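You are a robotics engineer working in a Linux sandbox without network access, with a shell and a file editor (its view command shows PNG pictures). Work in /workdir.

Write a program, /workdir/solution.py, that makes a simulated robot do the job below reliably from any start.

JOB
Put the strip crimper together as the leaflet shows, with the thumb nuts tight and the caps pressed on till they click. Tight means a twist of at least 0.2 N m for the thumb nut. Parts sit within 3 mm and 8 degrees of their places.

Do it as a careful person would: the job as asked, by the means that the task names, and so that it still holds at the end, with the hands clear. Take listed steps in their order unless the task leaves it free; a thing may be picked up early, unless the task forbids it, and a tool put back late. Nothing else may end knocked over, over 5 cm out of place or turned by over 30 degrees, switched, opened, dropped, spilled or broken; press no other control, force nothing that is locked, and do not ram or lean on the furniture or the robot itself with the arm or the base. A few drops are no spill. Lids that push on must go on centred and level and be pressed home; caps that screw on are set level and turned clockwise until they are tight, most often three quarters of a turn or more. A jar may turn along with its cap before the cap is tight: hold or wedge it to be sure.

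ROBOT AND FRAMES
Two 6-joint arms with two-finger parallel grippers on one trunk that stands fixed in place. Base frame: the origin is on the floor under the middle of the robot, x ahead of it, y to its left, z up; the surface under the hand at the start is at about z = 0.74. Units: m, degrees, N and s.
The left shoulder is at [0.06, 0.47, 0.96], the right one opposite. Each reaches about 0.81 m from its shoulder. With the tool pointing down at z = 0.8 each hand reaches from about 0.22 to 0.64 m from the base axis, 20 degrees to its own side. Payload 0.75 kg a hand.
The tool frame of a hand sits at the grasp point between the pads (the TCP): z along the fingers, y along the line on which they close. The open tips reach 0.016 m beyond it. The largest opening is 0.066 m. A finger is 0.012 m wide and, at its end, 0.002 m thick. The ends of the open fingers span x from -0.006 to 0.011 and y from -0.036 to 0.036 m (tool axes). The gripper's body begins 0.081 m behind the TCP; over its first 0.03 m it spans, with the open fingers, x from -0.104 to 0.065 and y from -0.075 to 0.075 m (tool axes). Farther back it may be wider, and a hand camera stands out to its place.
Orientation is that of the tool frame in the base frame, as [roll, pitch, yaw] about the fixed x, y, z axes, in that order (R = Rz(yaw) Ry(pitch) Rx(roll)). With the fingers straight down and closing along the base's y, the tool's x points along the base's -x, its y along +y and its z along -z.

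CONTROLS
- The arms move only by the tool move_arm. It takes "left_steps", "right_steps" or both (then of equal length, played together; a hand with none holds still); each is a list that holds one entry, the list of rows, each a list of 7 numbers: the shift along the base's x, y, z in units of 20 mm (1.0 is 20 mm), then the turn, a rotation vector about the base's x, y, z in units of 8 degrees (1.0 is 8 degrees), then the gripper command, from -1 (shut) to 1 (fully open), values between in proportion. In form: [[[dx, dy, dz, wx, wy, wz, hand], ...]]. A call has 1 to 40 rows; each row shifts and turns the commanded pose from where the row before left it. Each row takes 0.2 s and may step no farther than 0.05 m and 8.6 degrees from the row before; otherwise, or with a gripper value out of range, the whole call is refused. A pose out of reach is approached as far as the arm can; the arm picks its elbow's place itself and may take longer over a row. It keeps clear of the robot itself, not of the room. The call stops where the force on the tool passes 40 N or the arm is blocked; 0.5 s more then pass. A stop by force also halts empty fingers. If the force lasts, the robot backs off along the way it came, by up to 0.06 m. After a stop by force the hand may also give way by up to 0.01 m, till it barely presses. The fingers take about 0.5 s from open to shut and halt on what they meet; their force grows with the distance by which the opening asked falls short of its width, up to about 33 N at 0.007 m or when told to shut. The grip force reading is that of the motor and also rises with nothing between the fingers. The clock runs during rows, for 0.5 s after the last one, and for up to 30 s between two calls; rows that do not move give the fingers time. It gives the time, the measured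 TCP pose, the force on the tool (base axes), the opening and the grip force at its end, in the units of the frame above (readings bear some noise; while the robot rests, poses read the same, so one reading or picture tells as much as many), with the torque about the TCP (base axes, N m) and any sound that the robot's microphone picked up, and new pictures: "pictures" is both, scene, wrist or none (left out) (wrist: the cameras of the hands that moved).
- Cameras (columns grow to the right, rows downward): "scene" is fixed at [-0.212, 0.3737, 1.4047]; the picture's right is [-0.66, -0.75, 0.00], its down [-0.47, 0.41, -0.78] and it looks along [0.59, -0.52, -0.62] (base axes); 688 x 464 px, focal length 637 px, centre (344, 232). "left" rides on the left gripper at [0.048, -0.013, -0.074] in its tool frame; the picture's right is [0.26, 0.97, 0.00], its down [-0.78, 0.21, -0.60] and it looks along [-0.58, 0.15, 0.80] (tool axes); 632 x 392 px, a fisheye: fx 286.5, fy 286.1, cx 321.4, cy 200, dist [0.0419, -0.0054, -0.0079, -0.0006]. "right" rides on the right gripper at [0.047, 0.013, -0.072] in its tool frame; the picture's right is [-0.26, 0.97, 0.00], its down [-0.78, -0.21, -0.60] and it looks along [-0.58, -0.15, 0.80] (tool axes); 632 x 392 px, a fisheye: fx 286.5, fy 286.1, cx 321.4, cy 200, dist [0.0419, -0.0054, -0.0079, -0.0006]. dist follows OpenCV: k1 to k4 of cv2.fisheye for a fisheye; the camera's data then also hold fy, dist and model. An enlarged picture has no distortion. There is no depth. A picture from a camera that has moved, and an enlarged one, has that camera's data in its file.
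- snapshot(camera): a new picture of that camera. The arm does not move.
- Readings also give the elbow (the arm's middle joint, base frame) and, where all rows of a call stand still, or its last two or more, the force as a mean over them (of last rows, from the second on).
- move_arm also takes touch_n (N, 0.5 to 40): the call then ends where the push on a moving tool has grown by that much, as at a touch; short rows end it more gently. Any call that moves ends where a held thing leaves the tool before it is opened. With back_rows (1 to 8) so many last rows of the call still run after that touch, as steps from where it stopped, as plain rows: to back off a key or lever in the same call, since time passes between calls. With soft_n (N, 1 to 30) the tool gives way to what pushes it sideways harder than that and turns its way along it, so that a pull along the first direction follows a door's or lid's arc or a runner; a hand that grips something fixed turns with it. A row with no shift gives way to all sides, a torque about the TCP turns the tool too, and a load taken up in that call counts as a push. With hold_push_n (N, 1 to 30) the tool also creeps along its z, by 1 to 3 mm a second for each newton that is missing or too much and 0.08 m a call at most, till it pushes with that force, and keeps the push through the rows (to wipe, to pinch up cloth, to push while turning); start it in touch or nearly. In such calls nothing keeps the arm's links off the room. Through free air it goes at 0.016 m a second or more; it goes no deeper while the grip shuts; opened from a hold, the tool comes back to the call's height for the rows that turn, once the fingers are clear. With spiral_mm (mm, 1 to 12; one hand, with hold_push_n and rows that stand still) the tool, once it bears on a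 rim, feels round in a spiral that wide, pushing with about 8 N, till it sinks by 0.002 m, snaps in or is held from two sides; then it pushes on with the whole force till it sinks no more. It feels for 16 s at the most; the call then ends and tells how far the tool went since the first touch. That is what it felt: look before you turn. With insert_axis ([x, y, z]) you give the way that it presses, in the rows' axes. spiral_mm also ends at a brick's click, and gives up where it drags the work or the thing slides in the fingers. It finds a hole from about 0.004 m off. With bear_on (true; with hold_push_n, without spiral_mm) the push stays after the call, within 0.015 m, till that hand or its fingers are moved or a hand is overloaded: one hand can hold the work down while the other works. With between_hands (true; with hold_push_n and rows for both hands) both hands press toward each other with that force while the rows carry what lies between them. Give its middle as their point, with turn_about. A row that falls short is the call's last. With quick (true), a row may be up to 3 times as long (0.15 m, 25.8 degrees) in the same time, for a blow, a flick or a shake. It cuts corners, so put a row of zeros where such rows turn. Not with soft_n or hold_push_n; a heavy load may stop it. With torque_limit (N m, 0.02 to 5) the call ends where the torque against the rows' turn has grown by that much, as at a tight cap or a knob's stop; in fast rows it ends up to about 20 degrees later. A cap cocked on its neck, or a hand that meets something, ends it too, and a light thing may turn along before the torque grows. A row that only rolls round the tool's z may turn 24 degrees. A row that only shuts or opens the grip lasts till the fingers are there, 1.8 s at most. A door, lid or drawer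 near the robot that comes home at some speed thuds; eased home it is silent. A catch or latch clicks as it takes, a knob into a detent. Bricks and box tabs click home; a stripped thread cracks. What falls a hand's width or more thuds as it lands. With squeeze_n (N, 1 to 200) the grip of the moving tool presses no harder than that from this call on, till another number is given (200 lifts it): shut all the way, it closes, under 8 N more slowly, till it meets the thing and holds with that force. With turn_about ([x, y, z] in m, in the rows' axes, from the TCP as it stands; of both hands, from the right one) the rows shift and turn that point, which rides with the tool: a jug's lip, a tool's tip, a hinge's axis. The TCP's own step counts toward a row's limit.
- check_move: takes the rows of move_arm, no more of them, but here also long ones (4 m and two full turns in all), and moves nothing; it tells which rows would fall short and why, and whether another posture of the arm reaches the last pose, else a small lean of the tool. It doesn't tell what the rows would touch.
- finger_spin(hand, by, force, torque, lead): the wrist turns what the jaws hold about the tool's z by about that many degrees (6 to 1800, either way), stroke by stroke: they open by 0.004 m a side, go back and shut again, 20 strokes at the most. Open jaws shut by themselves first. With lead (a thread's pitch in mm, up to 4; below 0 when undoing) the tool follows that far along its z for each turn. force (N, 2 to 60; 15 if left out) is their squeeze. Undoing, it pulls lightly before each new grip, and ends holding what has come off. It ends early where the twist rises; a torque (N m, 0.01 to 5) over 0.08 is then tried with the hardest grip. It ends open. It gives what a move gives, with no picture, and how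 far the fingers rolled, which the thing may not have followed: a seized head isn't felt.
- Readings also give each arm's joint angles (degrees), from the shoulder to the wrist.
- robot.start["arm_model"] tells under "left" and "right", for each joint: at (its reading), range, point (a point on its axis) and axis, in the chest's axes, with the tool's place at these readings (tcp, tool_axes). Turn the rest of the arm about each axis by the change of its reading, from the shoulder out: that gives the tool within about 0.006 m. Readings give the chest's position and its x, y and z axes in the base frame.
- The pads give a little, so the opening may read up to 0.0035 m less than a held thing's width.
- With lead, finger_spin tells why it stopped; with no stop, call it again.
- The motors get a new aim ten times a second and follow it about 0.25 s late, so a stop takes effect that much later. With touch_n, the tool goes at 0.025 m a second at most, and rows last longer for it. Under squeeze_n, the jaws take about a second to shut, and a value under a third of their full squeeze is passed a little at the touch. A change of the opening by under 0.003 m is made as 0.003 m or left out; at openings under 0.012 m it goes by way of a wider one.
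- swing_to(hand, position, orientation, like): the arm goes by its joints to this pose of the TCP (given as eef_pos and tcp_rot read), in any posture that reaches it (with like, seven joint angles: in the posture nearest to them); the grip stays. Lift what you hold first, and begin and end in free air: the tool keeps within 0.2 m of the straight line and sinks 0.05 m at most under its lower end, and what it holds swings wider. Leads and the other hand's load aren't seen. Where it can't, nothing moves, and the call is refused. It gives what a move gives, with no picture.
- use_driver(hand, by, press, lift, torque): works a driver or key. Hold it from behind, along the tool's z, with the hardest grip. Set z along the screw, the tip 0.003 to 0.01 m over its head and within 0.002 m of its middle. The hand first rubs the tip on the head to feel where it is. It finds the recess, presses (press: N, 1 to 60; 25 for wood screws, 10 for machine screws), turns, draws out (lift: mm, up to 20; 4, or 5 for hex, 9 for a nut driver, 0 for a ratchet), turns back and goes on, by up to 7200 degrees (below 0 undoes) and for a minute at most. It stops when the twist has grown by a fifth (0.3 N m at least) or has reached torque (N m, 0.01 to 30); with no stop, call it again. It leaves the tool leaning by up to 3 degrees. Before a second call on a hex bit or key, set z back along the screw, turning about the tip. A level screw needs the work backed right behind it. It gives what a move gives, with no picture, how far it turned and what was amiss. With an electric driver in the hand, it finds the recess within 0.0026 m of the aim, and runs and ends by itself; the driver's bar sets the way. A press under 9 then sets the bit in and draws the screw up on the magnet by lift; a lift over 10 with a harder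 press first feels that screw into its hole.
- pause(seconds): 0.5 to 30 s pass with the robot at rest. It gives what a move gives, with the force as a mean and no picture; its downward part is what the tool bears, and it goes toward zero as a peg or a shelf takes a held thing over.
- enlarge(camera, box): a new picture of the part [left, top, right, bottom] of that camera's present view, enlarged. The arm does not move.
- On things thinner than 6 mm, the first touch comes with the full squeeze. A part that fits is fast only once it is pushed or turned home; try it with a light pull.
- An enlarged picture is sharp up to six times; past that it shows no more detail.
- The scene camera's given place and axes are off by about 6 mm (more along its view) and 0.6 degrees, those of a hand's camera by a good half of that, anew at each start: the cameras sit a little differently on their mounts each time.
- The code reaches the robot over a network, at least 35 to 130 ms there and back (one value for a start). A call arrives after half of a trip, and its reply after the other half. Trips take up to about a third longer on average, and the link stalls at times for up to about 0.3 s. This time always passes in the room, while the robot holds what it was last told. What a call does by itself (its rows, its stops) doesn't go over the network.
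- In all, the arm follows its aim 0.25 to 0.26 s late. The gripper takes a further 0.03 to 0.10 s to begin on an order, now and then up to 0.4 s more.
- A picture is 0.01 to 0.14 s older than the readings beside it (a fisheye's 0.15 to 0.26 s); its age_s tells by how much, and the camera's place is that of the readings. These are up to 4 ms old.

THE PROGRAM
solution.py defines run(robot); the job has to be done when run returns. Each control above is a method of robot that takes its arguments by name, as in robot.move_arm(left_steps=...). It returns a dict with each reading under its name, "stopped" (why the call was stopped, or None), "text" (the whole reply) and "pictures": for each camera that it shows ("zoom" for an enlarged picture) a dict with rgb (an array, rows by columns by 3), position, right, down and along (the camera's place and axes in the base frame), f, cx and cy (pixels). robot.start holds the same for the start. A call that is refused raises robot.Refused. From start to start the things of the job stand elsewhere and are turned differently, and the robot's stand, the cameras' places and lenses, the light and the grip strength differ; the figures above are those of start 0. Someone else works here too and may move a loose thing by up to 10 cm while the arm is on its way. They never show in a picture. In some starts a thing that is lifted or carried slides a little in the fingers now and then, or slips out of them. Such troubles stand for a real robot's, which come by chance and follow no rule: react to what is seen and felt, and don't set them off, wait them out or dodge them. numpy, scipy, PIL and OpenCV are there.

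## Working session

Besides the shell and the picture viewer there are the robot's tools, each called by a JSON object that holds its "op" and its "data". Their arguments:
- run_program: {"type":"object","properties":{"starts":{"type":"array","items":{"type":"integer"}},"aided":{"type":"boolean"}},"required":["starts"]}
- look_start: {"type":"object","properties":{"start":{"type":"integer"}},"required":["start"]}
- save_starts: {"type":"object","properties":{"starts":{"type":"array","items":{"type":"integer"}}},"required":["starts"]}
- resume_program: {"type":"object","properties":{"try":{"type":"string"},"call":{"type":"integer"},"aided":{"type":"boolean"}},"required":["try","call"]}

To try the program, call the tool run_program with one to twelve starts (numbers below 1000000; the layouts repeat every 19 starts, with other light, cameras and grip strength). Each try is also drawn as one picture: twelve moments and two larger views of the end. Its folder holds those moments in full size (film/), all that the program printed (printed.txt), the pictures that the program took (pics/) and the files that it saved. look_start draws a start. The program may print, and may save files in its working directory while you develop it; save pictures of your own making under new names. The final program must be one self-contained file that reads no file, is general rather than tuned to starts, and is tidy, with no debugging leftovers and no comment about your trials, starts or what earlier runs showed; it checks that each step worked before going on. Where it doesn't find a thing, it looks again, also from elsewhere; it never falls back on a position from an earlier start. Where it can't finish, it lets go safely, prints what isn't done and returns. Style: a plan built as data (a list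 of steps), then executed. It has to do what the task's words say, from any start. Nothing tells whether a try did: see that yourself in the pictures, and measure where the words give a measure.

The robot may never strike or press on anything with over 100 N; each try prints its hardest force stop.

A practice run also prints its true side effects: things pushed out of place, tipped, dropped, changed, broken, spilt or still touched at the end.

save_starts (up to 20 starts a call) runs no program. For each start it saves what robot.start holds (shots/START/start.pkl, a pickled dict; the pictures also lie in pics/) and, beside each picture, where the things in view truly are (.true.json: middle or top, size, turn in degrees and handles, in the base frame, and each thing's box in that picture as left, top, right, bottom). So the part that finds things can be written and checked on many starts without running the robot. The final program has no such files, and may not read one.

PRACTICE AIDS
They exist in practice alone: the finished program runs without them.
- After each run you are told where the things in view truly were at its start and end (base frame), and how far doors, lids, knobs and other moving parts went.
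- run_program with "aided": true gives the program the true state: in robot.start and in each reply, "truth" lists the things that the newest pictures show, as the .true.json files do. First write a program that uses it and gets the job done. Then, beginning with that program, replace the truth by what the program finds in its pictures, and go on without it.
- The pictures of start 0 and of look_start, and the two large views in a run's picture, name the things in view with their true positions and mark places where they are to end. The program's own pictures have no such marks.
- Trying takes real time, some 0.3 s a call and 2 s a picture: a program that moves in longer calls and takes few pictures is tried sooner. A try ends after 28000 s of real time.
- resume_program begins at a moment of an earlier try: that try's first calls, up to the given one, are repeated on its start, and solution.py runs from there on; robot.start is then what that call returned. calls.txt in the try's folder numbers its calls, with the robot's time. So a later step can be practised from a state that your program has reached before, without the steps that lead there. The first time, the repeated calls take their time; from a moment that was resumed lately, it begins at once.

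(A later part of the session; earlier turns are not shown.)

```bash
cd /workdir; cat src/7_job.py
```

```text
# ------------------------------------------------------------------------------------------------- the plan

# A step sets a part on a post.  `gates` are the heights above the base at which its foot meets something that it
# has to slide over, `seat` is where its foot ends, and `finish` names what makes it fast.
Step = namedtuple('Step', 'kind post gates seat finish', defaults=('slide_home',))
PLAN = [
    Step(SLEEVE, STUD_A, (.053,), 0),
    Step(SLEEVE, STUD_C, (.053,), 0),
    Step(BUSH, STUD_B, (.053,), 0),
    Step(COLLAR, STUD_B, (.034,), 0),
    Step(COLLAR, SHAFT, (.073,), 0),
    Step(PLAIN, STUD_B, (.034,), .009),
    Step(DRIVING, SHAFT, (.073, .033), .009),
    Step(GUIDE, PIN_A, (.039,), 0),
    Step(GUIDE, PIN_B, (.039,), 0),
    Step(GREEN_CAP, PIN_A, (.039,), .0305, 'press'),
    Step(GREEN_CAP, PIN_B, (.039,), .0305, 'press'),
    Step(BRIDGE, STUD_B._replace(name='studs', x=0), (.056, .053, .044), .034),
    Step(NUT, STUD_B, (.053,), .041, 'screw'),
    Step(NUT, STUD_A, (.053,), .041, 'screw'),
    Step(NUT, STUD_C, (.053,), .041, 'screw'),
    Step(KNOB, SHAFT, (.061, .056), .044),
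    Step(RED_CAP, SHAFT, (.073,), .0645, 'press'),
]

# How each kind is taken: the fingertips' height above its foot, its width between them, and the headings of the
# hand in its frame, as (first, step).
Hold = namedtuple('Hold', 'height width headings', defaults=((0, 10 * DEG),))
HOLDS = {
    SLEEVE: Hold(.013, .016), BUSH: Hold(.013, .012), GUIDE: Hold(.012, .022), COLLAR: Hold(.0025, .026),
    GREEN_CAP: Hold(.0035, .016), RED_CAP: Hold(.003, .022), NUT: Hold(.006, .026),
    PLAIN: Hold(.008, .046, (0, 20 * DEG)), DRIVING: Hold(.008, .046, (0, 20 * DEG)),
    KNOB: Hold(.007, .044, (0, 60 * DEG)), BRIDGE: Hold(.0012, .04, (0, 180 * DEG)),
}
ROOM = .011         # by so much the fingers open wider than a part
TABLE = .74
CLEAR = TABLE + .115    # what passes at this height clears everything on the table
REACH = .563        # so far from its shoulder a hand gets at the table from straight above


def hand_points(opening):
    """Points on the outside of a hand."""
    points = [(x * (width[0] + width[1] * d), y * (opening / 2 + face[0] + face[1] * d), -d)
              for width, face in ((HALF_WIDTH, INNER_FACE), (OUTER_HALF_WIDTH, OUTER_FACE))
              for d in (0, .006, .012, .02, .03, .045, .06) for x in (-1, 0, 1) for y in (-1, 1)]
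    points += product((.032, .058), (-.024, 0, .024), (-.075,))
    points += product(np.linspace(-.107, .062, 9), np.linspace(-.075, .075, 7), (-.097,))
    return np.array(points)


def grasp(kind, yaw, lean=0.):
    """The pose of a hand that holds a part, in the part's frame."""
    height = max(HOLDS[kind].height, .002 * (lean > 0) + .006 * np.sin(lean))
    return pose(downward(yaw, lean), EZ * height - radial(yaw) * TIPS[0, 3] * (kind is NUT))


def extent(kind):
    """The radius of a ball round a part's middle that shows it with some margin."""
    return .11 if kind is BRIDGE else 1.5 * max(kind.radius, kind.height / 2) + .005


def scatter(T, axes, distance):
    """Poses that lie round another along two axes."""
    return [shift((a * axes[0] + b * axes[1]) * distance) @ T for a, b in product((-1, 0, 1), repeat=2) if a or b]


def posts_of(kind, T):
    """Upright cylinders (x, y, radius, bottom, top) that stand in for a part."""
    if kind is BRIDGE:
        return [(*apply(T, EX * x)[:2], .021, T[2, 3], T[2, 3] + kind.height) for x in np.linspace(-.076, .076, 11)]
    return [(*T[:2, 3], np.max(r), T[2, 3] + z0, T[2, 3] + z1 + kind.dome) for r, z0, z1 in kind.solids]


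class Job:
    def __init__(self, robot):
        self.robot = robot
        self.right, self.left = self.arms = Arm(robot, 'right'), Arm(robot, 'left')
        self.base = None        # its pose
        self.loose = []         # the parts that lie about
        self.fitted = []        # the parts on the base, with their poses in its frame
        self.held = None        # the part in a hand, with its pose in that hand
        self.busy = self.right  # the arm that is over the table; the other one is parked
        self.xs, self.ys = np.arange(.2, .7, CELL), np.arange(-.85, .5, CELL)
        self.rough = np.full((len(self.xs), len(self.ys)), np.inf)

    # ---- getting to know the arms and the table

    def park(self, arm):
        arm.rise(CLEAR)
        arm.travel(pose(downward(0), [.3, arm.shoulder[1] * .9, TABLE + .21]))

    def use(self, arm):
        if arm is not self.busy:
            self.park(self.busy)
            self.busy = arm
        return arm

    def go_over(self, arm, hand):
        """Takes a hand, and what it holds, over everything else to a pose or to where it is above that."""
        clear = CLEAR + (max(self.held.T[2, 3], 0) if self.held else 0)
        self.use(arm).rise(clear)
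        arm.travel(arm.over(hand, clear))

    def survey(self, x, y, yaw=0.):
        arm = self.right if y < -.03 else self.left
        arm.grip = WIDEST
        self.go_over(arm, arm.view(np.array([x, y, TABLE]), .35, yaw))
        return arm.look()

    def prepare(self):
        mounts = []
        for arm in self.arms:
            arm.anchor()
            arm.grip = .04
            self.park(arm)
            for lean in 0, -20 * DEG, 20 * DEG:
                arm.glide(pose(downward(0, lean), arm.hand()[:3, 3]))
                mount = fit_mount(arm)
                if mount.match > .8:
                    break
            else:
                raise Trouble(f'the {arm.side} camera does not show its fingers')
            mounts.append(mount)
            arm.mount = inv(mount.T)
        self.busy = self.left
        looks = [self.survey(x, y) for x, y in zip(cycle((.37, .46)), np.arange(.37, -.74, -.1))]
        middle = max((blue_slab(look, TABLE) for look in looks), key=lambda slab: slab[2])[0]
        if middle is None:
            raise Trouble('the base is not to be seen')
        sightings = []
        for arm, distance, yaw, lean in [(self.right, .35, 0, -20), (self.right, .28, -70, -10),
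                                         (self.right, .26, 0, 10), (self.right, .24, 70, 0), (self.right, .22, 20, -10),
                                         (self.left, .42, 0, 10), (self.left, .44, -25, 20)]:
            try:
                self.go_over(arm, arm.view(middle, distance, arm.bearing(middle) + yaw * DEG, lean * DEG))
            except Trouble:
                continue
            look = arm.look()
            if any(seen.arm is arm for seen, _ in sightings):
                fit = fit_edges(look.picture, inv(arm.camera()) @ self.base, base_model, arm.covers(arm.opening),
                                [DEG] * 3 + [.006] * 3, .01)
            else:
                fit = fit_base_afresh(look, TABLE)
            log('base', arm.side, round(fit.match, 2), level=2)  #D
            if fit.match > .62:
                sightings.append((look, fit))
                self.base = calibrate(self.arms, mounts, sightings, TABLE)
                middle = self.base[:3, 3]
        if not all(any(look.arm is arm for look, _ in sightings) for arm in self.arms):
            raise Trouble('the base could not be measured')
        log('calibrated', len(sightings), self.base[:3, 3].round(4), round(heading(self.base) / DEG, 1), *[(a.offsets / DEG).round(1) for a in self.arms])  #D
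        self.loose = distinct([part for look in looks for part in self.loose_in(look)])
        self.rough = np.min([roughness(look, TABLE + 2 * SURFACES, self.xs, self.ys) for look in looks], 0)
        log('stock', len(self.loose), *[f'{p.kind.name[:8]} {p.T[0, 3]:.2f},{p.T[1, 3]:.2f} {p.match:.2f};' for p in self.loose])  #D

    def loose_in(self, look):
        return [part for part in spot(look, TABLE) if (abs(apply(inv(self.base), part.middle)[:2]) > BASE_HALF).any()]

    def note(self, look):
        """Puts right what is known of the loose parts; gives those that the look shows."""
        seen, known = self.loose_in(look), []
        camera, covered = inv(look.arm.camera(look.q)), look.arm.covers(look.opening)
        for part in self.loose:
            X = apply(camera @ part.T, circle(part.kind.radius, part.kind.height, 8)[:, 0])
            if (look.picture.shows(look.picture.pixel(X), 10) & ~covered(X)).all():
                part.match *= .6
            if part.match > .25 and not any(new.kind is part.kind and norm(new.middle - part.middle) < .012
                                            for new in seen):
                known.append(part)
        self.loose = distinct(seen + known)
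        return [part for part in seen if part in self.loose]

    # ---- keeping clear

    def obstacles(self, but=None):
        """Upright cylinders (x, y, radius, bottom, top) for what stands on the table."""
        top = self.base[2, 3]
        found = [(*apply(self.base, [x, y, 0])[:2], .014, TABLE, top)
                 for x in np.linspace(-.088, .088, 10) for y in np.linspace(-.048, .048, 6)]
        found += [(*apply(self.base, [post.x, post.y, 0])[:2], post.radius, top, top + post.height) for post in POSTS]
        for part in self.fitted:
            found += posts_of(part.kind, self.base @ part.T)
        for part in self.loose:
            found += posts_of(part.kind, part.T) if part is not but else []
        return np.array(found)

    def crowding(self, hand, opening, obstacles):
        """How near a hand that comes down to this pose gets to things, or to the leaflet behind them."""
        X = apply(hand, hand_points(opening))
        gap = np.maximum(norm(X[:, None, :2] - obstacles[:, :2]) - obstacles[:, 2], X[:, 2:] - obstacles[:, 4] + MM)
        beyond = X[:, 0] - .4 * (X[:, 2] - TABLE) - (obstacles[:, 0].max() + .03)
        return (np.clip(1 - gap.min(0) / .008, 0, 3) ** 2).sum() * 3 + max(beyond.max(), 0) / .01

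    def easiest(self, arm, hands, cost):
        """Of some poses of a hand, the one within reach that costs least."""
        best, least = None, np.inf
        for rank, hand in sorted(((cost(hand), hand) for hand in hands), key=lambda pair: pair[0]):
            q = arm.solve(hand) if rank < least else None
            if q is not None and rank + .3 * q[5] ** 2 + .3 * abs(q[5] - arm.q[5]) < least:
                best, least = hand, rank + .3 * q[5] ** 2 + .3 * abs(q[5] - arm.q[5])
        return best

    # ---- finding a part

    def arm_for(self, part):
        right, left = (arm.reach(part.middle) for arm in self.arms)
        return self.right if right < max(left, .62) else self.left

    def choose(self, kind):
        """The loose part of a kind that is nearest to the right hand."""
        wanted = sum(step.kind is kind for step in PLAN) - sum(part.kind is kind for part in self.fitted)
        parts = sorted((part for part in self.loose if part.kind is kind and part.match > .5),
                       key=lambda part: -part.match)[:wanted]
        return min(parts, key=lambda part: self.right.reach(part.middle) + .3 * (part.match < .6), default=None)

    def search(self, kind):
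        """Goes over the table again, seeing it from other sides, till a part of a kind shows."""
        for x, yaw in (.42, 0), (.32, -50), (.5, 40):
            for y in np.arange(.45, -.8, -.13):
                try:
                    self.note(self.survey(x, y, yaw * DEG * np.sign(y + .03)))
                except Trouble:
                    continue
                if self.choose(kind):
                    return self.choose(kind)
        raise Trouble(f'no {kind.name} is to be seen')

    def find(self, kind):
        """A part of a kind, with a fresh look at it by the hand that is to take it."""
        for attempt in range(8):
            part = self.choose(kind) or self.search(kind)
            arm = self.arm_for(part)
            arm.grip = WIDEST
            self.go_over(arm, arm.view(part.middle, .28 if kind is BRIDGE or attempt % 2 else .2, lean=-12 * DEG))
            look = arm.look()
            for seen in self.note(look):
                if seen.kind is kind and norm(seen.middle - part.middle) < .025:
                    return seen, look
            log('gone', kind.name, part.middle.round(3))  #D
            part.match = min(part.match, .5)
        raise Trouble(f'no {kind.name} stays in sight')

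    # ---- taking a part

    def choose_grasp(self, part, look, lean):
        arm, kind, hold = look.arm, part.kind, HOLDS[part.kind]
        xs, ys = (c + np.arange(-.05, .05, CELL) for c in part.T[:2, 3])
        rough = roughness(look, part.T[2, 3] + 2 * MM, xs, ys)
        grid = np.stack(np.broadcast_arrays(xs[:, None], ys[None], part.T[2, 3] + 2 * MM), -1).reshape(-1, 3)
        wider = [(x, y, r + 2.5 * MM, z0 - 4 * MM, z1) for x, y, r, z0, z1 in posts_of(kind, part.T)]
        shown = ~behind_cylinders(grid, arm.camera(look.q)[:3, 3], wider) & np.isfinite(rough.ravel())
        obstacles, rough, grid = self.obstacles(but=part), rough.ravel()[shown], grid[shown]

        def cost(hand):
            x, y, _ = abs((grid - hand[:3, 3]) @ rot(EZ * heading(hand))).T
            under = (x < .009) & (abs(y - hold.width / 2 - .005) < .006)
            rims = np.sqrt((rough[under].clip(0, .1) ** 2).mean()) / .02 if under.any() and hold.height < .011 else 0
            return self.crowding(hand, hold.width + ROOM, obstacles) + 2 * rims

        level = upright(part.T[:3, 3], heading(part.T))
        yaws = hold.headings[0] + np.arange(0, 2 * np.pi - 1e-3, hold.headings[1])
        hands = [level @ grasp(kind, yaw, lean) for yaw in yaws]
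        if kind is BRIDGE:
            seat = self.base @ shift([0, SHAFT.y, .06]) @ inv(level)
            hands = [hand for hand in hands if arm.solve(seat @ hand) is not None] or hands
        hand = self.easiest(arm, hands, cost)
        if hand is None:
            raise Trouble(f'no way to take the {kind.name}')
        log('grasp', kind.name, arm.side, 'yaw', round(wrap(heading(hand) + np.pi) / DEG), 'lean', round(lean / DEG), 'cost', round(cost(hand), 1))  #D
        return hand

    def pick(self, part, look, lean=0.):
        arm, kind, hold = look.arm, part.kind, HOLDS[part.kind]
        hand = self.choose_grasp(part, look, lean)
        top = kind.height - hold.height
        self.go_over(arm, shift(EZ * (top + .016)) @ hand)
        arm.glide(shift(EZ * (top + .016)) @ hand, .02)
        fit = fit_part(arm.look(part.middle, extent(kind)), kind, part.T,
                       [.4 * DEG, .4 * DEG, 3 * DEG, .002, .002, .002], .003, scatter(part.T, (EX, EY), .003))
        log('close', round(fit.match, 2), ((fit.T - part.T)[:3, 3] / MM).round(1))  #D
        if fit.match < .55:
            raise Trouble(f'the {kind.name} is not where it was')
        before, after = (upright(T[:3, 3], heading(T) * bool(kind.period)) for T in (part.T, fit.T))
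        part.T, hand = fit.T, after @ inv(before) @ hand
        arm.grip = min(hold.width + ROOM, WIDEST)
        arm.place(shift(EZ * (top + .003)) @ hand, (0, 0, 0), 1.2 * MM)
        arm.glide(hand, .006, free=False)
        for _ in range(4):
            error = apply(inv(hand), arm.hand()[:3, 3])
            log('down', (error / MM).round(1), level=2)  #D
            if norm(error[:2]) < .9 * MM and abs(error[2]) < .7 * MM:
                break
            arm.nudge(hand, (0, 0, 0), free=False)
        if norm(error) > 2.5 * MM:
            raise Trouble(f'something is in the way of the fingers at the {kind.name}')
        arm.rest(4, grip=0)
        log('shut', (error / MM).round(1), 'opening', arm.opening, arm.reply[arm.side + '_grasp_force'])  #D
        self.held = Part(kind, inv(arm.hand()) @ part.T)
        self.held.T[1, 3] = 0
        if not self.holds():
            self.let_go()
            raise Trouble(f'the fingers missed the {kind.name}')
        self.loose.remove(part)
        arm.glide(shift(EZ * .02) @ arm.hand(), .008)

    def holds(self):
        return self.held is not None and abs(self.busy.opening + .0015 - HOLDS[self.held.kind].width) < .004

    def measure_held(self):
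        """Finds how the part lies in the fingers; it may have slid or turned there."""
        arm, kind = self.busy, self.held.kind
        if not self.holds():
            raise Trouble(f'the {kind.name} has slipped out of the fingers')
        hand, spread = arm.hand(), [3 * DEG] * 3 + [.002] * 3
        T = hand @ self.held.T
        middle = apply(T, EZ * kind.height / 2)
        fit = fit_part(arm.look(middle, extent(kind)), kind, T, spread, .002, scatter(T, hand[:3, [0, 2]].T, .0025))
        if fit.match < .7:
            log('held?', round(fit.match, 2))  #D
            starts = [hand @ shift([x, 0, z]) @ turn(EY * tilt * DEG) @ self.held.T
                      for x in (-.003, 0, .003) for z in np.arange(-.003, .016, .003) for tilt in (-16, -8, 0, 8, 16)]
            again = fit_part(arm.look(middle, extent(kind) + .012), kind, T, spread, .0025, starts)
            fit = again if again.match > fit.match + .05 else fit
        log('held', round(fit.match, 2), fit.count, 'moved', (untwist(inv(T) @ fit.T) / ([DEG] * 3 + [MM] * 3)).round(1), 'at', ((inv(arm.hand()) @ fit.T)[:3, 3] / MM).round(2), 'axis', ((inv(arm.hand()) @ fit.T)[:2, 2] / DEG).round(1))  #D
        if fit.match < .5:
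            raise Trouble(f'the {kind.name} does not lie in the fingers as it should')
        self.held.T = inv(hand) @ fit.T

    def let_go(self):
        self.busy.rest()
        self.busy.rest(3, grip=HOLDS[self.held.kind].width + ROOM)
        self.held = None

    # ---- bringing a part within the right hand's reach

    def free_spot(self, arm, part):
        """A flat, free place that `arm` gets at and where the right hand can take the part from straight above."""
        size = 2 * int((part.kind.radius + .012) / CELL) + 1
        rough = cv2.dilate(np.float32(self.rough.clip(0, 1)), cv2.getStructuringElement(cv2.MORPH_ELLIPSE, (size, size)))
        grid = np.stack(np.broadcast_arrays(self.xs[::5, None], self.ys[None, ::5], TABLE), -1).reshape(-1, 3)
        obstacles = self.obstacles(but=part)
        room = np.min([norm(grid[:, :2] - [x, y]) - r - .5 * (top - TABLE) for x, y, r, _, top in obstacles], 0)
        cost = (rough[::5, ::5].ravel() / .02).clip(.6) ** 2 + np.clip((part.kind.radius + .03 - room) / .008, 0, None) ** 2
        cost += 1e3 * (self.right.reach(grid) > REACH - .015) + 2 * norm(grid - part.middle)
        cost += np.clip((arm.reach(grid) - max(REACH - .015, arm.reach(part.middle))) / .04, 0, None) ** 2
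        log('spot', grid[cost.argmin()].round(3), round(cost.min(), 1))  #D
        return grid[cost.argmin()]

    def set_down(self, point):
        arm, kind, obstacles = self.busy, self.held.kind, self.obstacles()
        hands = [upright(point, yaw) @ inv(self.held.T) for yaw in np.arange(0, 360, 10) * DEG]
        hand = self.easiest(arm, hands, lambda hand: self.crowding(hand, HOLDS[kind].width + ROOM, obstacles))
        if hand is None:
            raise Trouble(f'no way to set the {kind.name} down')
        self.go_over(arm, hand)
        self.measure_held()
        hand = upright(point, heading(arm.hand() @ self.held.T)) @ inv(self.held.T)
        arm.glide(shift(EZ * .012) @ hand, .02)
        arm.glide(shift(-EZ * 2 * MM) @ hand, .003, free=False)
        T = arm.hand() @ self.held.T
        log('set down', ((T[:3, 3] - point) / MM).round(1), arm.force)  #D
        self.loose.append(Part(kind, upright(T[:3, 3], heading(T))))
        self.let_go()

    def fetch(self, kind):
        """Gets a part of a kind into the right hand."""
        for _ in range(3):
            part, look = self.find(kind)
            arm = look.arm
            if arm is self.right and arm.reach(part.middle) < REACH:
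                return self.pick(part, look)
            point = self.free_spot(arm, part)
            beyond = max(arm.reach(part.middle), arm.reach(point)) - REACH
            self.pick(part, look, np.arcsin(np.clip(beyond / .18 + .05, 0, .7)) * (beyond > 0))
            self.set_down(point)
        raise Trouble(f'the {kind.name} stays out of reach')

    # ---- setting a part on the base

    def fit_base(self, look, base, spread, reach):
        """Fits the base near a pose, past the fingers and whatever else hides it."""
        camera, fingers = self.right.camera(), self.right.covers(look.opening)
        parts = [(part.kind, base @ part.T) for part in self.fitted]
        parts += [(self.held.kind, self.right.hand() @ self.held.T)] if self.held else []
        bodies = [(x, y, r + MM, z0 - MM, z1 + .5 * MM) for kind, T in parts for x, y, r, z0, z1 in posts_of(kind, T)]

        def covered(X):
            return fingers(X) | behind_cylinders(apply(camera, X), camera[:3, 3], bodies)
        fit = fit_edges(look.picture, inv(camera) @ base, base_model, covered, spread, reach)
        log('base', round(fit.match, 2), fit.count, (untwist(inv(self.base) @ camera @ fit.T) / ([DEG] * 3 + [MM] * 3)).round(2), 'sd', (np.sqrt(np.diag(np.linalg.inv(fit.info)))[3:] / MM).round(2))  #D
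        return fit._replace(T=camera @ fit.T)

    def measure_base(self):
        look = self.right.look(apply(self.right.camera(), [0, 0, .1]), 1)
        fit = self.fit_base(look, self.base, [.15 * DEG, .15 * DEG, DEG, .003, .003, .001], .004)
        if fit.match < .6:
            raise Trouble('the base is not where it was')
        self.base = fit.T

    def find_base(self):
        """Finds the base from high up, also if it has been moved."""
        arm, middle = self.right, self.base[:3, 3]
        for yaw in 0, 50, -50:
            self.go_over(arm, arm.view(middle, .36, arm.bearing(middle) + yaw * DEG))
            look, starts = arm.look(), [self.base]
            patch, along, _ = blue_slab(look, TABLE)
            if patch is not None:
                middle = np.r_[patch[:2], self.base[2, 3]]
                starts.append(upright(middle, heading(self.base) + wrap(along - heading(self.base), np.pi)))
            fit = max((self.fit_base(look, start, [.15 * DEG, .15 * DEG, 6 * DEG, .02, .02, .002], reach)
                       for start in starts for reach in (.005, .02)), key=lambda fit: fit.match)
            if fit.match > .65:
                self.base = fit.T
                return
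        raise Trouble('the base is not to be seen')

    def turns_for(self, step):
        """The headings, in the base's frame, at which a part may be set on."""
        if step.kind is BRIDGE:
            return [0.]
        mate = {DRIVING: PLAIN, KNOB: DRIVING}.get(step.kind)
        if mate is None:
            return np.arange(0, 360, 10) * DEG
        phase = next(heading(part.T) for part in self.fitted if part.kind is mate)
        return phase + np.arange(0, 360, 60) * DEG if mate is DRIVING else -phase + np.arange(10, 360, 20) * DEG

    def hand_at(self, step, height, yaw):
        """The pose of the hand at which its part is on the step's post, with its foot at a height."""
        return self.base @ upright([step.post.x, step.post.y, height], yaw) @ inv(self.held.T)

    def foot(self, step):
        """Where the foot of the held part is, from the foot of its post."""
        return (inv(self.base) @ self.right.hand() @ self.held.T)[:3, 3] - [step.post.x, step.post.y, 0]

    def bring_over(self, step):
        """Takes the held part to just above its post; gives its heading in the base's frame."""
        arm, obstacles = self.right, self.obstacles()

        def cost(hand):
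            camera = apply(inv(self.base) @ hand, arm.mount[:3, 3])
            return self.crowding(hand, HOLDS[step.kind].width + ROOM, obstacles) + norm(camera[:2] / BASE_HALF) ** 2

        hand = self.easiest(arm, [self.hand_at(step, step.seat, yaw) for yaw in self.turns_for(step)], cost)
        if hand is None:
            raise Trouble(f'the {step.post.name} is out of reach')
        yaw = heading(inv(self.base) @ hand @ self.held.T)
        self.go_over(arm, hand)
        self.measure_held()
        self.measure_base()
        arm.glide(self.hand_at(step, (SHAFT if step.kind is BRIDGE else step.post).height + .005, yaw))
        return yaw

    def pass_gate(self, step, gate, yaw):
        """Gets the held part's foot over the end of a post: aims, dips, and tries again if it stands on top."""
        arm = self.right
        for attempt in range(8):
            self.measure_held()
            self.measure_base()
            focus = self.held.T[:3, 3]
            arm.place(self.hand_at(step, gate + 1.5 * MM, yaw), focus, .5 * MM)
            before = self.foot(step)  #D
            arm.nudge(self.hand_at(step, gate - 2.5 * MM, yaw), focus, rows=2, free=False)
            dipped = self.foot(step)  #D
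            for force in 2.5, 5:
                if self.foot(step)[2] > gate - 3 * MM and norm(self.foot(step)[:2]) < 1.8 * MM:
                    arm.push(self.hand_at(step, min(self.foot(step)[2], gate), yaw), force, 2)
            log('gate', gate, 'from', ((before - EZ * gate) / MM).round(1), 'dip', ((dipped - EZ * gate) / MM).round(1), 'to', ((self.foot(step) - EZ * gate) / MM).round(1), arm.force)  #D
            if self.foot(step)[2] < gate - 2.8 * MM:
                return
            arm.glide(self.hand_at(step, gate + .004, yaw))
        raise Trouble(f'the {step.kind.name} does not go on the {step.post.name}')

    def slide_home(self, step, yaw):
        self.right.glide(self.hand_at(step, step.seat - MM, yaw), .005, free=False)
        for force in 3, 6:
            if self.foot(step)[2] > step.seat + 1.5 * MM:
                self.right.push(self.hand_at(step, self.foot(step)[2], yaw), force)
        log('seat', ((self.foot(step) - EZ * step.seat) / MM).round(2), self.right.force)  #D
        if self.foot(step)[2] > step.seat + .0025:
            self.measure_held()
            if self.foot(step)[2] > step.seat + .0025:
                raise Trouble(f'the {step.kind.name} sticks on the {step.post.name}')
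        self.let_go()

    def press(self, step, yaw):
        """Presses a cap on, harder and harder, till it clicks."""
        arm = self.right
        for force in 5, 8, 12, 16, 20, 25, 30:
            clicked = 'snap' in arm.heard or 'click' in arm.heard
            arm.push(self.hand_at(step, max(self.foot(step)[2], step.seat), yaw), force)
            log('press', force, (self.foot(step) / MM).round(2), arm.force, arm.heard)  #D
            if clicked:
                return self.let_go()
        raise Trouble(f'the {step.kind.name} does not click')

    def screw(self, step, yaw):
        arm = self.right
        for k in range(5):
            arm.read(self.robot.finger_spin(hand='right', by=1440, force=15, torque=.32, lead=1))
            text = arm.reply['text']  #D
            log('spin', (self.foot(step) / MM).round(2), arm.force, arm.reply['right_moment'], text[:text.index('clock:')], text[text.index('chest axes'):].partition('\n')[2], [(k, arm.reply[k]) for k in set(arm.reply) - set(self.robot.start) - {'text'}])  #D
            arm.look(apply(arm.hand(), self.held.T[:3, 3]), .03)
            if arm.reply['stopped'] or self.foot(step)[2] < step.seat - .004:
                break
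        self.held = None
        arm.grip = HOLDS[NUT].width + ROOM
        arm.back_off(.03)

    def seated(self, step, yaw):
        """Looks whether a step's part is in its place, and takes note of it if it is."""
        arm, kind = self.right, step.kind
        T = self.base @ upright([step.post.x, step.post.y, step.seat], yaw)
        fit = fit_part(arm.look(apply(T, EZ * kind.height / 2), extent(kind)), kind, T,
                       [DEG, DEG, 5 * DEG, .001, .001, .002], .002, turned=kind.period / 2 * (kind is not BRIDGE))
        off = untwist(inv(T) @ fit.T)
        log('check', round(fit.match, 2), (off / ([DEG] * 3 + [MM] * 3)).round(1))  #D
        if fit.match > .55 and norm(off[3:]) < .003:
            self.fitted.append(Part(kind, inv(self.base) @ fit.T))
            return True
        return False

    def check(self, step, yaw):
        self.right.rise(self.base[2, 3] + SHAFT.height + .012)
        self.right.rest(2, grip=WIDEST)
        if not self.seated(step, yaw):
            raise Trouble(f'the {step.kind.name} is not in its place')

    def attempt(self, step):
        if self.held is None:
            self.fetch(step.kind)
        yaw = self.bring_over(step)
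        checkpoint(self, 'hover')  #D
        self.right.heard = ''
        for gate in step.gates:
            self.pass_gate(step, gate, yaw)
        getattr(self, step.finish)(step, yaw)
        self.check(step, yaw)

    def recover(self, step):
        """Gets the hand clear and empty after some trouble; tells whether the part is in its place all the same."""
        arm = self.busy
        if not arm.anchored:
            arm.back_off(.02)
        arm.rise(CLEAR)
        if not self.holds():
            self.held = None
            arm.grip = WIDEST
        if arm is self.right:
            self.find_base()
        if self.held:
            self.set_down(self.free_spot(arm, Part(self.held.kind, arm.hand() @ self.held.T)))
        elif arm is self.right:
            self.go_over(arm, arm.view(apply(self.base, [step.post.x, step.post.y, step.seat]), .2, lean=-12 * DEG))
            self.measure_base()
            return self.seated(step, 0)
        return False

    def carry_out(self, step):
        failed = False
        for _ in range(7):
            try:
                if failed and self.recover(step):
                    return
                return self.attempt(step)
            except (Trouble, self.robot.Refused) as trouble:
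                log('TROUBLE', trouble)  #D
                failed = trouble
        raise Trouble(failed)


def run(robot):
    job = Job(robot)
    job.prepare()
    for step in PLAN:
        checkpoint(job, PLAN.index(step))  #D
        job.carry_out(step)
```

```bash
cd /workdir; cat src/1_head.py src/4_arm.py
```

```text
"""Assembles the strip crimper.

The hand cameras do all the measuring: edge models of the fingers, the base and the parts are fitted to their
pictures.  The right hand assembles; what lies out of its reach is first set down where it can take it.
"""
from collections import namedtuple
from dataclasses import dataclass
from itertools import cycle, product

import cv2
import numpy as np
from scipy.optimize import least_squares
from scipy.spatial.transform import Rotation

MM, DEG = 1e-3, np.pi / 180
EX, EY, EZ = np.eye(3)


from dev import log, checkpoint  #D
class Trouble(Exception):
    """A step did not work."""


# ---------------------------------------------------------------------------------------------------- poses

def rot(vector):
    return cv2.Rodrigues(np.asarray(vector, float))[0]


def rotvec(R):
    return Rotation.from_matrix(R).as_rotvec()


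def pose(R=np.eye(3), p=(0, 0, 0)):
    T = np.eye(4)
    T[:3, :3], T[:3, 3] = R, p
    return T


def shift(p):
    return pose(p=p)


def turn(vector, about=(0, 0, 0)):
    R = rot(vector)
    return pose(R, about - R @ about)


def twist(x):
    """The pose for six numbers: a rotation vector and a shift."""
    return pose(rot(x[:3]), x[3:])


def untwist(T):
    return np.r_[rotvec(T[:3, :3]), T[:3, 3]]


def inv(T):
    return pose(T[:3, :3].T, -T[:3, :3].T @ T[:3, 3])


def apply(T, points):
    return np.asarray(points) @ T[:3, :3].T + T[:3, 3]


def norm(v):
    return np.linalg.norm(v, axis=-1)


def unit(v):
    return v / (norm(v)[..., None] + 1e-15)


def radial(angle):
    return np.stack([np.cos(angle), np.sin(angle), np.zeros_like(angle)], -1)


def wrap(angle, period=2 * np.pi):
    return (angle + period / 2) % period - period / 2


def heading(T):
    return np.arctan2(T[1, 0], T[0, 0])


def upright(p, yaw=0.):
    return pose(rot(EZ * yaw), p)


def downward(yaw, lean=0.):
    """A hand pointing down, its camera looking toward `yaw`, its fingertips leaning that way by `lean`."""
    return rot(EZ * yaw) @ rot(-EY * lean) @ np.diag([-1., 1, -1])


# ------------------------------------------------------------------------------------------------ the arms

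Look = namedtuple('Look', 'arm q opening picture')


class Arm:
    """One arm.  `q` are joint readings; the true joints lie `offsets` from them."""
    JOINTS = [0, 1, 3, 4, 5, 6]
    STIFFNESS = np.array([26, 160, 136, 6, 22, 6])     # N m / rad
    STARTING = np.array([1, 2, 5, .5, 1, .3])    # what it costs in precision to set each joint moving

    def __init__(self, robot, side):
        self.robot, self.side = robot, side
        model, chest = robot.start['arm_model'][side], np.array(robot.start['chest position'])
        self.q = self.q_model = np.radians(model['at'])[self.JOINTS]
        self.limits = np.radians(model['range'])[self.JOINTS].T
        self.points = np.array(model['point'])[self.JOINTS] + chest
        self.axes = unit(np.array(model['axis'])[self.JOINTS])
        self.tool = pose(Rotation.from_matrix(np.transpose(model['tool_axes'])).as_matrix(), model['tcp'] + chest)
        self.shoulder = self.points[1]
        self.heard = ''
        self.read(robot.start)
        self.aim, self.anchored = None, False
        self.grip = WIDEST
        # A joint stops short of its aim by its sag and by its friction; both are learnt as the arm moves.
        self.lag = np.radians([[0, -.7, -.45, 0, 0, 0], [.15, .62, .48, .15, .25, .15]]).T
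        self.lag_doubt = np.tile(np.diag(np.radians([.2, .1]) ** 2), (6, 1, 1))
        self.offsets = np.zeros(6)
        camera = robot.start['pictures'][side]
        self.fisheye = Picture(camera)
        axes = Rotation.from_matrix(np.transpose([camera['right'], camera['down'], camera['along']])).as_matrix()
        self.mount = inv(self.hand()) @ pose(axes, camera['position'])

    # ---- kinematics

    def tcp(self, q, with_jacobian=False):
        T, axes, points = np.eye(4), [], []
        for axis, point, angle in zip(self.axes, self.points, q - self.q_model):
            axes.append(T[:3, :3] @ axis)
            points.append(apply(T, point))
            T = T @ turn(axis * angle, point)
        T = T @ self.tool
        return (T, np.c_[axes, np.cross(axes, T[:3, 3] - points)].T) if with_jacobian else T

    def joints_for_tcp(self, goal, q):
        for _ in range(30):
            T, J = self.tcp(q, True)
            error = np.r_[rotvec(goal[:3, :3] @ T[:3, :3].T), goal[:3, 3] - T[:3, 3]]
            if abs(error).max() < 1e-6:
                return q
            step = np.linalg.solve(J.T @ J + 1e-6 * np.eye(6), J.T @ error)
            q = q + step * min(1, .4 / abs(step).max())
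        return None

    def hand(self, q=None):
        return self.tcp((self.q if q is None else q) + self.offsets) @ TIPS

    def camera(self, q=None):
        return self.hand(q) @ self.mount

    def solve(self, hand, near=None):
        """The joint readings at which the hand has this pose, or None if it is out of easy reach."""
        wrist = apply(hand @ inv(TIPS) @ inv(self.tool), self.points[4]) - self.shoulder
        if norm(wrist) > (.591 if near is None else .602):
            return None
        bearing = np.arctan2(wrist[1], wrist[0])
        seed = np.array([np.sign(self.axes[0, 2]) * bearing, .5, 1, 0, 1.4, 0]) if near is None else near + self.offsets
        q = self.joints_for_tcp(hand @ inv(TIPS), seed)
        if q is None:
            return None
        q = wrap(q - self.offsets)
        margin = (12 if near is None else 1) * DEG
        return q if (q > self.limits[0] + margin).all() and (q < self.limits[1] - margin).all() else None

    def bearing(self, point):
        return np.arctan2(*(point - self.shoulder)[1::-1])

    def reach(self, point):
        return norm((point - self.shoulder)[..., :2])

    # ---- moving

    def read(self, reply):
        self.reply = reply
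        R = Rotation.from_euler('xyz', reply[f'{self.side}_tcp_rot'], degrees=True).as_matrix()
        rounded = np.radians(reply[f'{self.side}_joint angles'])[self.JOINTS]
        q = self.joints_for_tcp(pose(R, reply[f'{self.side}_eef_pos']), rounded)
        self.q = rounded if q is None else q
        self.heard += reply.get('heard') or ''
        self.opening = reply[f'{self.side}_opening']
        self.force = np.array(reply[f'{self.side}_ft_force'])

    def anchor(self):
        """Gives the robot an aim that is known here: the one that keeps the arm where it is."""
        self.aim = self.tcp(self.q + self.lag[:, 0])
        angles = Rotation.from_matrix(self.aim[:3, :3]).as_euler('xyz', degrees=True)
        self.read(self.robot.swing_to(hand=self.side, position=self.aim[:3, 3].tolist(), orientation=angles.tolist(),
                                      like=self.reply[f'{self.side}_joint angles']))
        self.anchored = True

    def back_off(self, distance):
        """Draws the hand back along its fingers, wherever the robot's aim has got to, and anchors it there."""
        back = self.hand()[:3, 2] * -distance
        self.send([shift(back * k / 4) @ self.aim for k in (1, 2, 3, 4, 4)])
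        self.anchor()

    def send(self, aims, **options):
        rows = []
        for aim in aims:
            step = np.r_[(aim[:3, 3] - self.aim[:3, 3]) / .02, rotvec(aim[:3, :3] @ self.aim[:3, :3].T) / (8 * DEG)]
            count = int(max(norm(step[:3]) / 2.45, norm(step[3:]) / 1.06)) + 1
            rows += [[*map(float, step / count), float(2 * self.grip / WIDEST - 1)]] * count
            self.aim = aim
        for first in range(0, len(rows), 40):
            self.read(self.robot.move_arm(**{f'{self.side}_steps': [rows[first:first + 40]]}, **options))
            if self.reply['stopped']:
                self.anchored = False
                raise Trouble(f'the {self.side} arm was stopped: {self.reply["stopped"]}')

    def follow(self, path, free=True, **options):
        """Goes through joint readings, aiming beyond each by what the joint will lag; learns that in `free` air."""
        q, way, aims = self.q, np.zeros(6), []
        for goal in path:
            way = np.where(abs(goal - q) > .02 * DEG / len(path), np.sign(goal - q), way)
            q = goal
            aims.append(q + self.lag[:, 0] + way * self.lag[:, 1])
        moved, pace = abs(q - self.q).max(), abs(q - ([self.q] + list(path))[-2]).max()
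        self.send([self.tcp(aim) for aim in aims + aims[-1:]], **options)
        self.lag_doubt += np.diag(np.radians([.01 + .4 * moved, .003 + .03 * moved]) ** 2)
        for k in np.flatnonzero(way * free):
            h, P = np.array([1, way[k]]), self.lag_doubt[k]
            gain = P @ h / (h @ P @ h + (.07 * DEG + .04 * pace) ** 2)
            self.lag[k] += gain * (aims[-1][k] - self.q[k] - h @ self.lag[k])
            P -= np.outer(gain, h @ P)
        log('follow', len(path), 'err', ((self.q - q) / DEG).round(2), 'way', way.astype(int), 'F', self.force, level=2)  #D
        if self.reply.get('heard'): log('heard', self.reply['heard'], self.opening)  #D

    def rest(self, rows=1, grip=None):
        """Stays where it is without pushing; the fingers may open or shut."""
        self.grip = self.grip if grip is None else min(grip, WIDEST)
        self.follow([self.q] * rows)

    def travel(self, hand):
        """Goes to a pose in a straight line, turning as the joints' ranges allow; for long ways through free air."""
        start, goal = self.hand()[:3, 3], self.solve(hand)
        if goal is None:
            raise Trouble(f'the {self.side} hand cannot reach {hand[:3, 3].round(2)}')
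        rows = int(max(norm(hand[:3, 3] - start) / .04, abs(goal - self.q).max() / (7.5 * DEG))) + 1
        path = np.linspace(self.q, goal, rows + 1)
        for q, point in zip(path, np.linspace(start, hand[:3, 3], rows + 1)):
            straight = self.solve(pose(self.hand(q)[:3, :3], point), q)
            q[:] = q if straight is None else straight
        self.follow(path[1:])

    def glide(self, hand, pace=.012, free=True):
        """Goes to a pose near by along a straight line, at most `pace` in a row."""
        start, path = self.hand(), [self.q]
        way = untwist(inv(start) @ hand)
        count = int(max(norm(way[3:]) / pace, norm(way[:3]) / (6 * DEG))) + 1
        for k in range(count):
            path.append(self.solve(start @ twist(way * (k + 1) / count), near=path[-1]))
            if path[-1] is None:
                raise Trouble(f'the {self.side} hand cannot reach {hand[:3, 3].round(2)}')
        self.follow(path[1:], free)

    def nudge(self, hand, focus, rows=1, free=True):
        """A small, exact move of the point `focus` of the hand.  Joints that it can do without stay stuck."""
        now = self.hand()
        at = apply(now, focus)
        tcp, J = self.tcp(self.q + self.offsets, True)
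        J[3:] += np.cross(J[:3].T, at - tcp[:3, 3]).T
        weight = 1 / np.array([.35 * DEG] * 3 + [.1 * MM, .1 * MM, .4 * MM])
        J, error = J * weight[:, None], np.r_[rotvec(hand[:3, :3] @ now[:3, :3].T), apply(hand, focus) - at] * weight

        def attempt(moving):
            step = np.zeros(6)
            step[moving] = np.linalg.lstsq(J[:, moving], error, rcond=None)[0]
            return norm(J @ step - error) ** 2 + self.STARTING @ moving, step
        step = min((attempt(np.array(moving)) for moving in product((False, True), repeat=6)), key=lambda a: a[0])[1]
        self.follow(np.linspace(self.q, self.q + step, rows + 1)[1:], free)

    def push(self, hand, force, rows=3):
        """Makes for a pose near by and bears down there with a force."""
        goal = self.solve(hand, self.q)
        load = -force * self.tcp(goal + self.offsets, True)[1][5] / self.STIFFNESS
        aim = self.tcp(goal + self.lag[:, 0] + np.tanh(load / (.3 * DEG)) * self.lag[:, 1] + load)
        way = untwist(inv(self.aim) @ aim)
        self.send([self.aim @ twist(way * (k + 1) / rows) for k in range(rows)])

    def place(self, hand, focus, within):
        """Brings the point `focus` of the hand to within a distance, sideways, of where it is at a pose."""
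        self.glide(hand)
        for _ in range(5):
            error = apply(self.hand(), focus) - apply(hand, focus)
            log('place', (error / MM).round(2), level=2)  #D
            if norm(error[:2]) < within and abs(error[2]) < max(2 * within, MM):
                break
            self.nudge(hand, focus)

    def over(self, hand, height):
        """The pose straight above another with the fingertips at a height, drawn in if the arm needs that."""
        lifted, inward = shift(EZ * max(height - hand[2, 3], 0)) @ hand, -radial(self.bearing(hand[:3, 3]))
        goals = (shift(inward * back) @ lifted for back in np.arange(0, .05, .005))
        return next((goal for goal in goals if self.solve(goal) is not None), lifted)

    def rise(self, height):
        if self.hand()[2, 3] < height - 5 * MM:
            self.glide(self.over(self.hand(), height), .025)

    # ---- looking

    def look(self, point=None, radius=None):
        """An enlarged picture: of a ball round a point, or else of the view past the fingers."""
        centre, half = np.array([self.fisheye.centre[0], 130]), 130
        if point is not None:
            X = apply(inv(self.camera()), point)
            centre, half = self.fisheye.pixel(X), int(np.clip(radius / norm(X) * self.fisheye.focal[0], 40, 190))
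        corner = np.clip(np.round(centre) - half, 0, self.fisheye.size - 2 * half)
        reply = self.robot.enlarge(camera=self.side, box=[int(v) for v in (*corner, *(corner + 2 * half))])
        return Look(self, self.q, self.opening, Picture(reply['pictures']['zoom']))

    def view(self, point, distance, yaw=None, lean=-22 * DEG):
        """A pose of the hand that shows a point past the fingers, leaning by `lean` or as much more as it takes."""
        yaw = self.bearing(point) if yaw is None else yaw
        for lean in np.arange(lean, 40 * DEG, 3 * DEG):
            camera = pose(downward(yaw, lean)) @ self.mount
            hand = pose(downward(yaw, lean), point - apply(camera, distance * np.array([0, -.24, .97])))
            if self.solve(hand) is not None:
                return hand
        raise Trouble(f'the {self.side} camera cannot be brought to see {point.round(2)}')

    def covers(self, opening):
        """Tells which points, in the camera's axes, the fingers hide."""
        return lambda X: behind_fingers(apply(self.mount, X), self.mount[:3, 3], opening)
```

```bash
cd /workdir; for s in 0 5; do echo == $s; grep -n -E "spin" runs/017_start$s/log.txt | head -7 | cut -c1-700; done; for s in 0 1 3 5 7 8 15 16; do echo == $s;  grep -E "TROUBLE|held\?|gone|CRASH" runs/017_start$s/log.txt | cut -c1-130| head -12; done
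```

```text
== 0
836:648 856s  spin [ 2.63 -1.18 54.3 ] [-1.6 -1.1 -2.7] [0.05, -0.26, -0.01]  stopped: the force on the tool changed by as much as was asked; the commanded pose is now the measured one
== 5
743:578 816s  spin [-1.06  0.62 44.83] [-0.4 -0.2  1.7] [-0.04, -0.03, 0.08]  fingers rolled: 413.0
745:580 871s  spin [-0.18  3.45 57.34] [ 4.4  4.8 -4. ] [0.2, -0.11, -0.01]  stopped: the force on the tool changed by as much as was asked; the commanded pose is now the measured one
== 0
211 271s  gone bronze collar [ 0.308 -0.071  0.75 ]
223 289s  gone bronze collar [ 0.311 -0.071  0.746]
238 312s  TROUBLE the bronze collar is not where it was
246 320s  gone bronze collar [ 0.31  -0.07   0.744]
484 606s  TROUBLE something is in the way of the fingers at the green cap
502 628s  TROUBLE something is in the way of the fingers at the green cap
653 859s  TROUBLE the thumb nut is not in its place
715 932s  TROUBLE the right arm was stopped: stopped in row 3 (right hand): the force on the tool passed its limit at 48 N (the re
730 951s  gone thumb nut [ 0.375 -0.154  0.748]
801 1033s  TROUBLE the right arm was stopped: stopped in row 2 (right hand): the force on the tool passed its limit at 44 N (the r
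816 1052s  gone thumb nut [ 0.315 -0.169  0.748]
856 1092s  TROUBLE the right arm was stopped: stopped in row 3 (right hand): the force on the tool passed its limit at 40 N (the r
== 1
255 325s  gone bronze collar [ 0.339 -0.051  0.744]
271 350s  gone bronze collar [ 0.338 -0.05   0.744]
283 368s  gone bronze collar [ 0.339 -0.049  0.744]
330 428s  TROUBLE the plain roller is not where it was
333 431s  gone plain roller [0.435 0.045 0.757]
345 444s  TROUBLE something is in the way of the fingers at the plain roller
483 604s  TROUBLE something is in the way of the fingers at the guide roller
747 1000s  TROUBLE the thumb nut is not in its place
848 1107s  TROUBLE the right arm was stopped: stopped in row 2 (right hand): the force on the tool passed its limit at 43 N (the r
931 1188s  TROUBLE the right arm was stopped: stopped in row 3 (right hand): the force on the tool passed its limit at 48 N (the r
946 1206s  gone thumb nut [ 0.306 -0.079  0.747]
1056 1317s  TROUBLE the right arm was stopped: stopped in row 2 (right hand): the force on the tool passed its limit at 40 N (the 
== 3
161 210s  gone steel bush [ 0.515 -0.164  0.756]
238 304s  gone bronze collar [ 0.415 -0.062  0.746]
366 459s  held? 0.35
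718 1042s  TROUBLE the thumb nut is not in its place
718 1042s  TROUBLE the right hand cannot reach [ 0.45 -0.22  0.86]
718 1042s  TROUBLE the right hand cannot reach [ 0.45 -0.22  0.86]
718 1042s  TROUBLE the right hand cannot reach [ 0.45 -0.22  0.86]
718 1042s  TROUBLE the right hand cannot reach [ 0.45 -0.22  0.86]
718 1042s  TROUBLE the right hand cannot reach [ 0.45 -0.22  0.86]
718 1042s  TROUBLE the right hand cannot reach [ 0.45 -0.22  0.86]
== 5
220 295s  gone bronze collar [ 0.306 -0.068  0.746]
585 874s  TROUBLE the thumb nut is not in its place
585 874s  TROUBLE the right hand cannot reach [ 0.33 -0.22  0.86]
585 874s  TROUBLE the right hand cannot reach [ 0.33 -0.22  0.86]
585 874s  TROUBLE the right hand cannot reach [ 0.33 -0.22  0.86]
585 874s  TROUBLE the right hand cannot reach [ 0.33 -0.22  0.86]
585 874s  TROUBLE the right hand cannot reach [ 0.33 -0.22  0.86]
585 874s  TROUBLE the right hand cannot reach [ 0.33 -0.22  0.86]
== 7
363 467s  gone guide roller [0.446 0.14  0.759]
606 932s  TROUBLE the thumb nut is not in its place
671 1018s  TROUBLE the right arm was stopped: stopped in row 3 (right hand): the force on the tool passed its limit at 40 N (the r
723 1079s  TROUBLE the right arm was stopped: stopped in row 2 (right hand): the force on the tool passed its limit at 42 N (the r
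773 1138s  TROUBLE the right arm was stopped: stopped in row 3 (right hand): the force on the tool passed its limit at 40 N (the r
797 1170s  TROUBLE something is in the way of the fingers at the thumb nut
840 1218s  TROUBLE the right arm was stopped: stopped in row 3 (right hand): the force on the tool passed its limit at 40 N (the r
891 1279s  TROUBLE the right arm was stopped: stopped in row 3 (right hand): the force on the tool passed its limit at 49 N (the r
== 8
362 444s  TROUBLE the green cap is not where it was
370 455s  gone green cap [ 0.422 -0.578  0.747]
463 578s  TROUBLE the right arm was stopped: stopped in row 4 (right hand): the held thing left the tool; the commanded pose is no
586 860s  TROUBLE the thumb nut is not in its place
601 880s  TROUBLE the right arm was stopped: stopped in row 4 (right hand): the held thing left the tool; the commanded pose is no
662 953s  TROUBLE the right arm was stopped: stopped in row 2 (right hand): the force on the tool passed its limit at 40 N (the re
685 980s  TROUBLE something is in the way of the fingers at the thumb nut
701 998s  TROUBLE the right arm was stopped: stopped in row 5 (right hand): the held thing left the tool; the commanded pose is no
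730 1032s  TROUBLE something is in the way of the fingers at the thumb nut
794 1103s  TROUBLE the right arm was stopped: stopped in row 2 (right hand): the force on the tool passed its limit at 40 N (the r
== 15
178 236s  TROUBLE the steel bush sticks on the middle stud
191 253s  gone steel bush [ 0.374 -0.106  0.756]
230 300s  TROUBLE the steel bush sticks on the middle stud
317 398s  gone bronze collar [ 0.375 -0.029  0.747]
329 416s  gone bronze collar [ 0.376 -0.029  0.747]
542 672s  TROUBLE something is in the way of the fingers at the green cap
771 1138s  TROUBLE something is in the way of the fingers at the thumb nut
812 1243s  TROUBLE the thumb nut is not in its place
868 1315s  TROUBLE the right arm was stopped: stopped in row 2 (right hand): the force on the tool passed its limit at 40 N (the r
882 1334s  gone thumb nut [ 0.294 -0.095  0.746]
927 1384s  TROUBLE the right arm was stopped: stopped in row 3 (right hand): the force on the tool passed its limit at 52 N (the r
941 1402s  gone thumb nut [ 0.296 -0.095  0.746]
== 16
195 268s  gone bronze collar [ 0.347 -0.121  0.745]
212 294s  TROUBLE the bronze collar is not where it was
220 304s  gone bronze collar [ 0.348 -0.122  0.745]
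548 723s  TROUBLE the right arm was stopped: stopped in row 5 (right hand): the held thing left the tool; the commanded pose is no
557 738s  gone thumb nut [ 0.396 -0.047  0.751]
648 1292s  TROUBLE the thumb nut is not in its place
697 1352s  TROUBLE the right arm was stopped: stopped in row 3 (right hand): the force on the tool passed its limit at 40 N (the r
712 1374s  gone thumb nut [ 0.335 -0.304  0.747]
757 1432s  TROUBLE the right arm was stopped: stopped in row 2 (right hand): the force on the tool passed its limit at 40 N (the r
772 1453s  gone thumb nut [ 0.336 -0.304  0.747]
788 1476s  gone thumb nut [ 0.337 -0.304  0.749]
804 1498s  gone thumb nut [ 0.336 -0.303  0.749]
```

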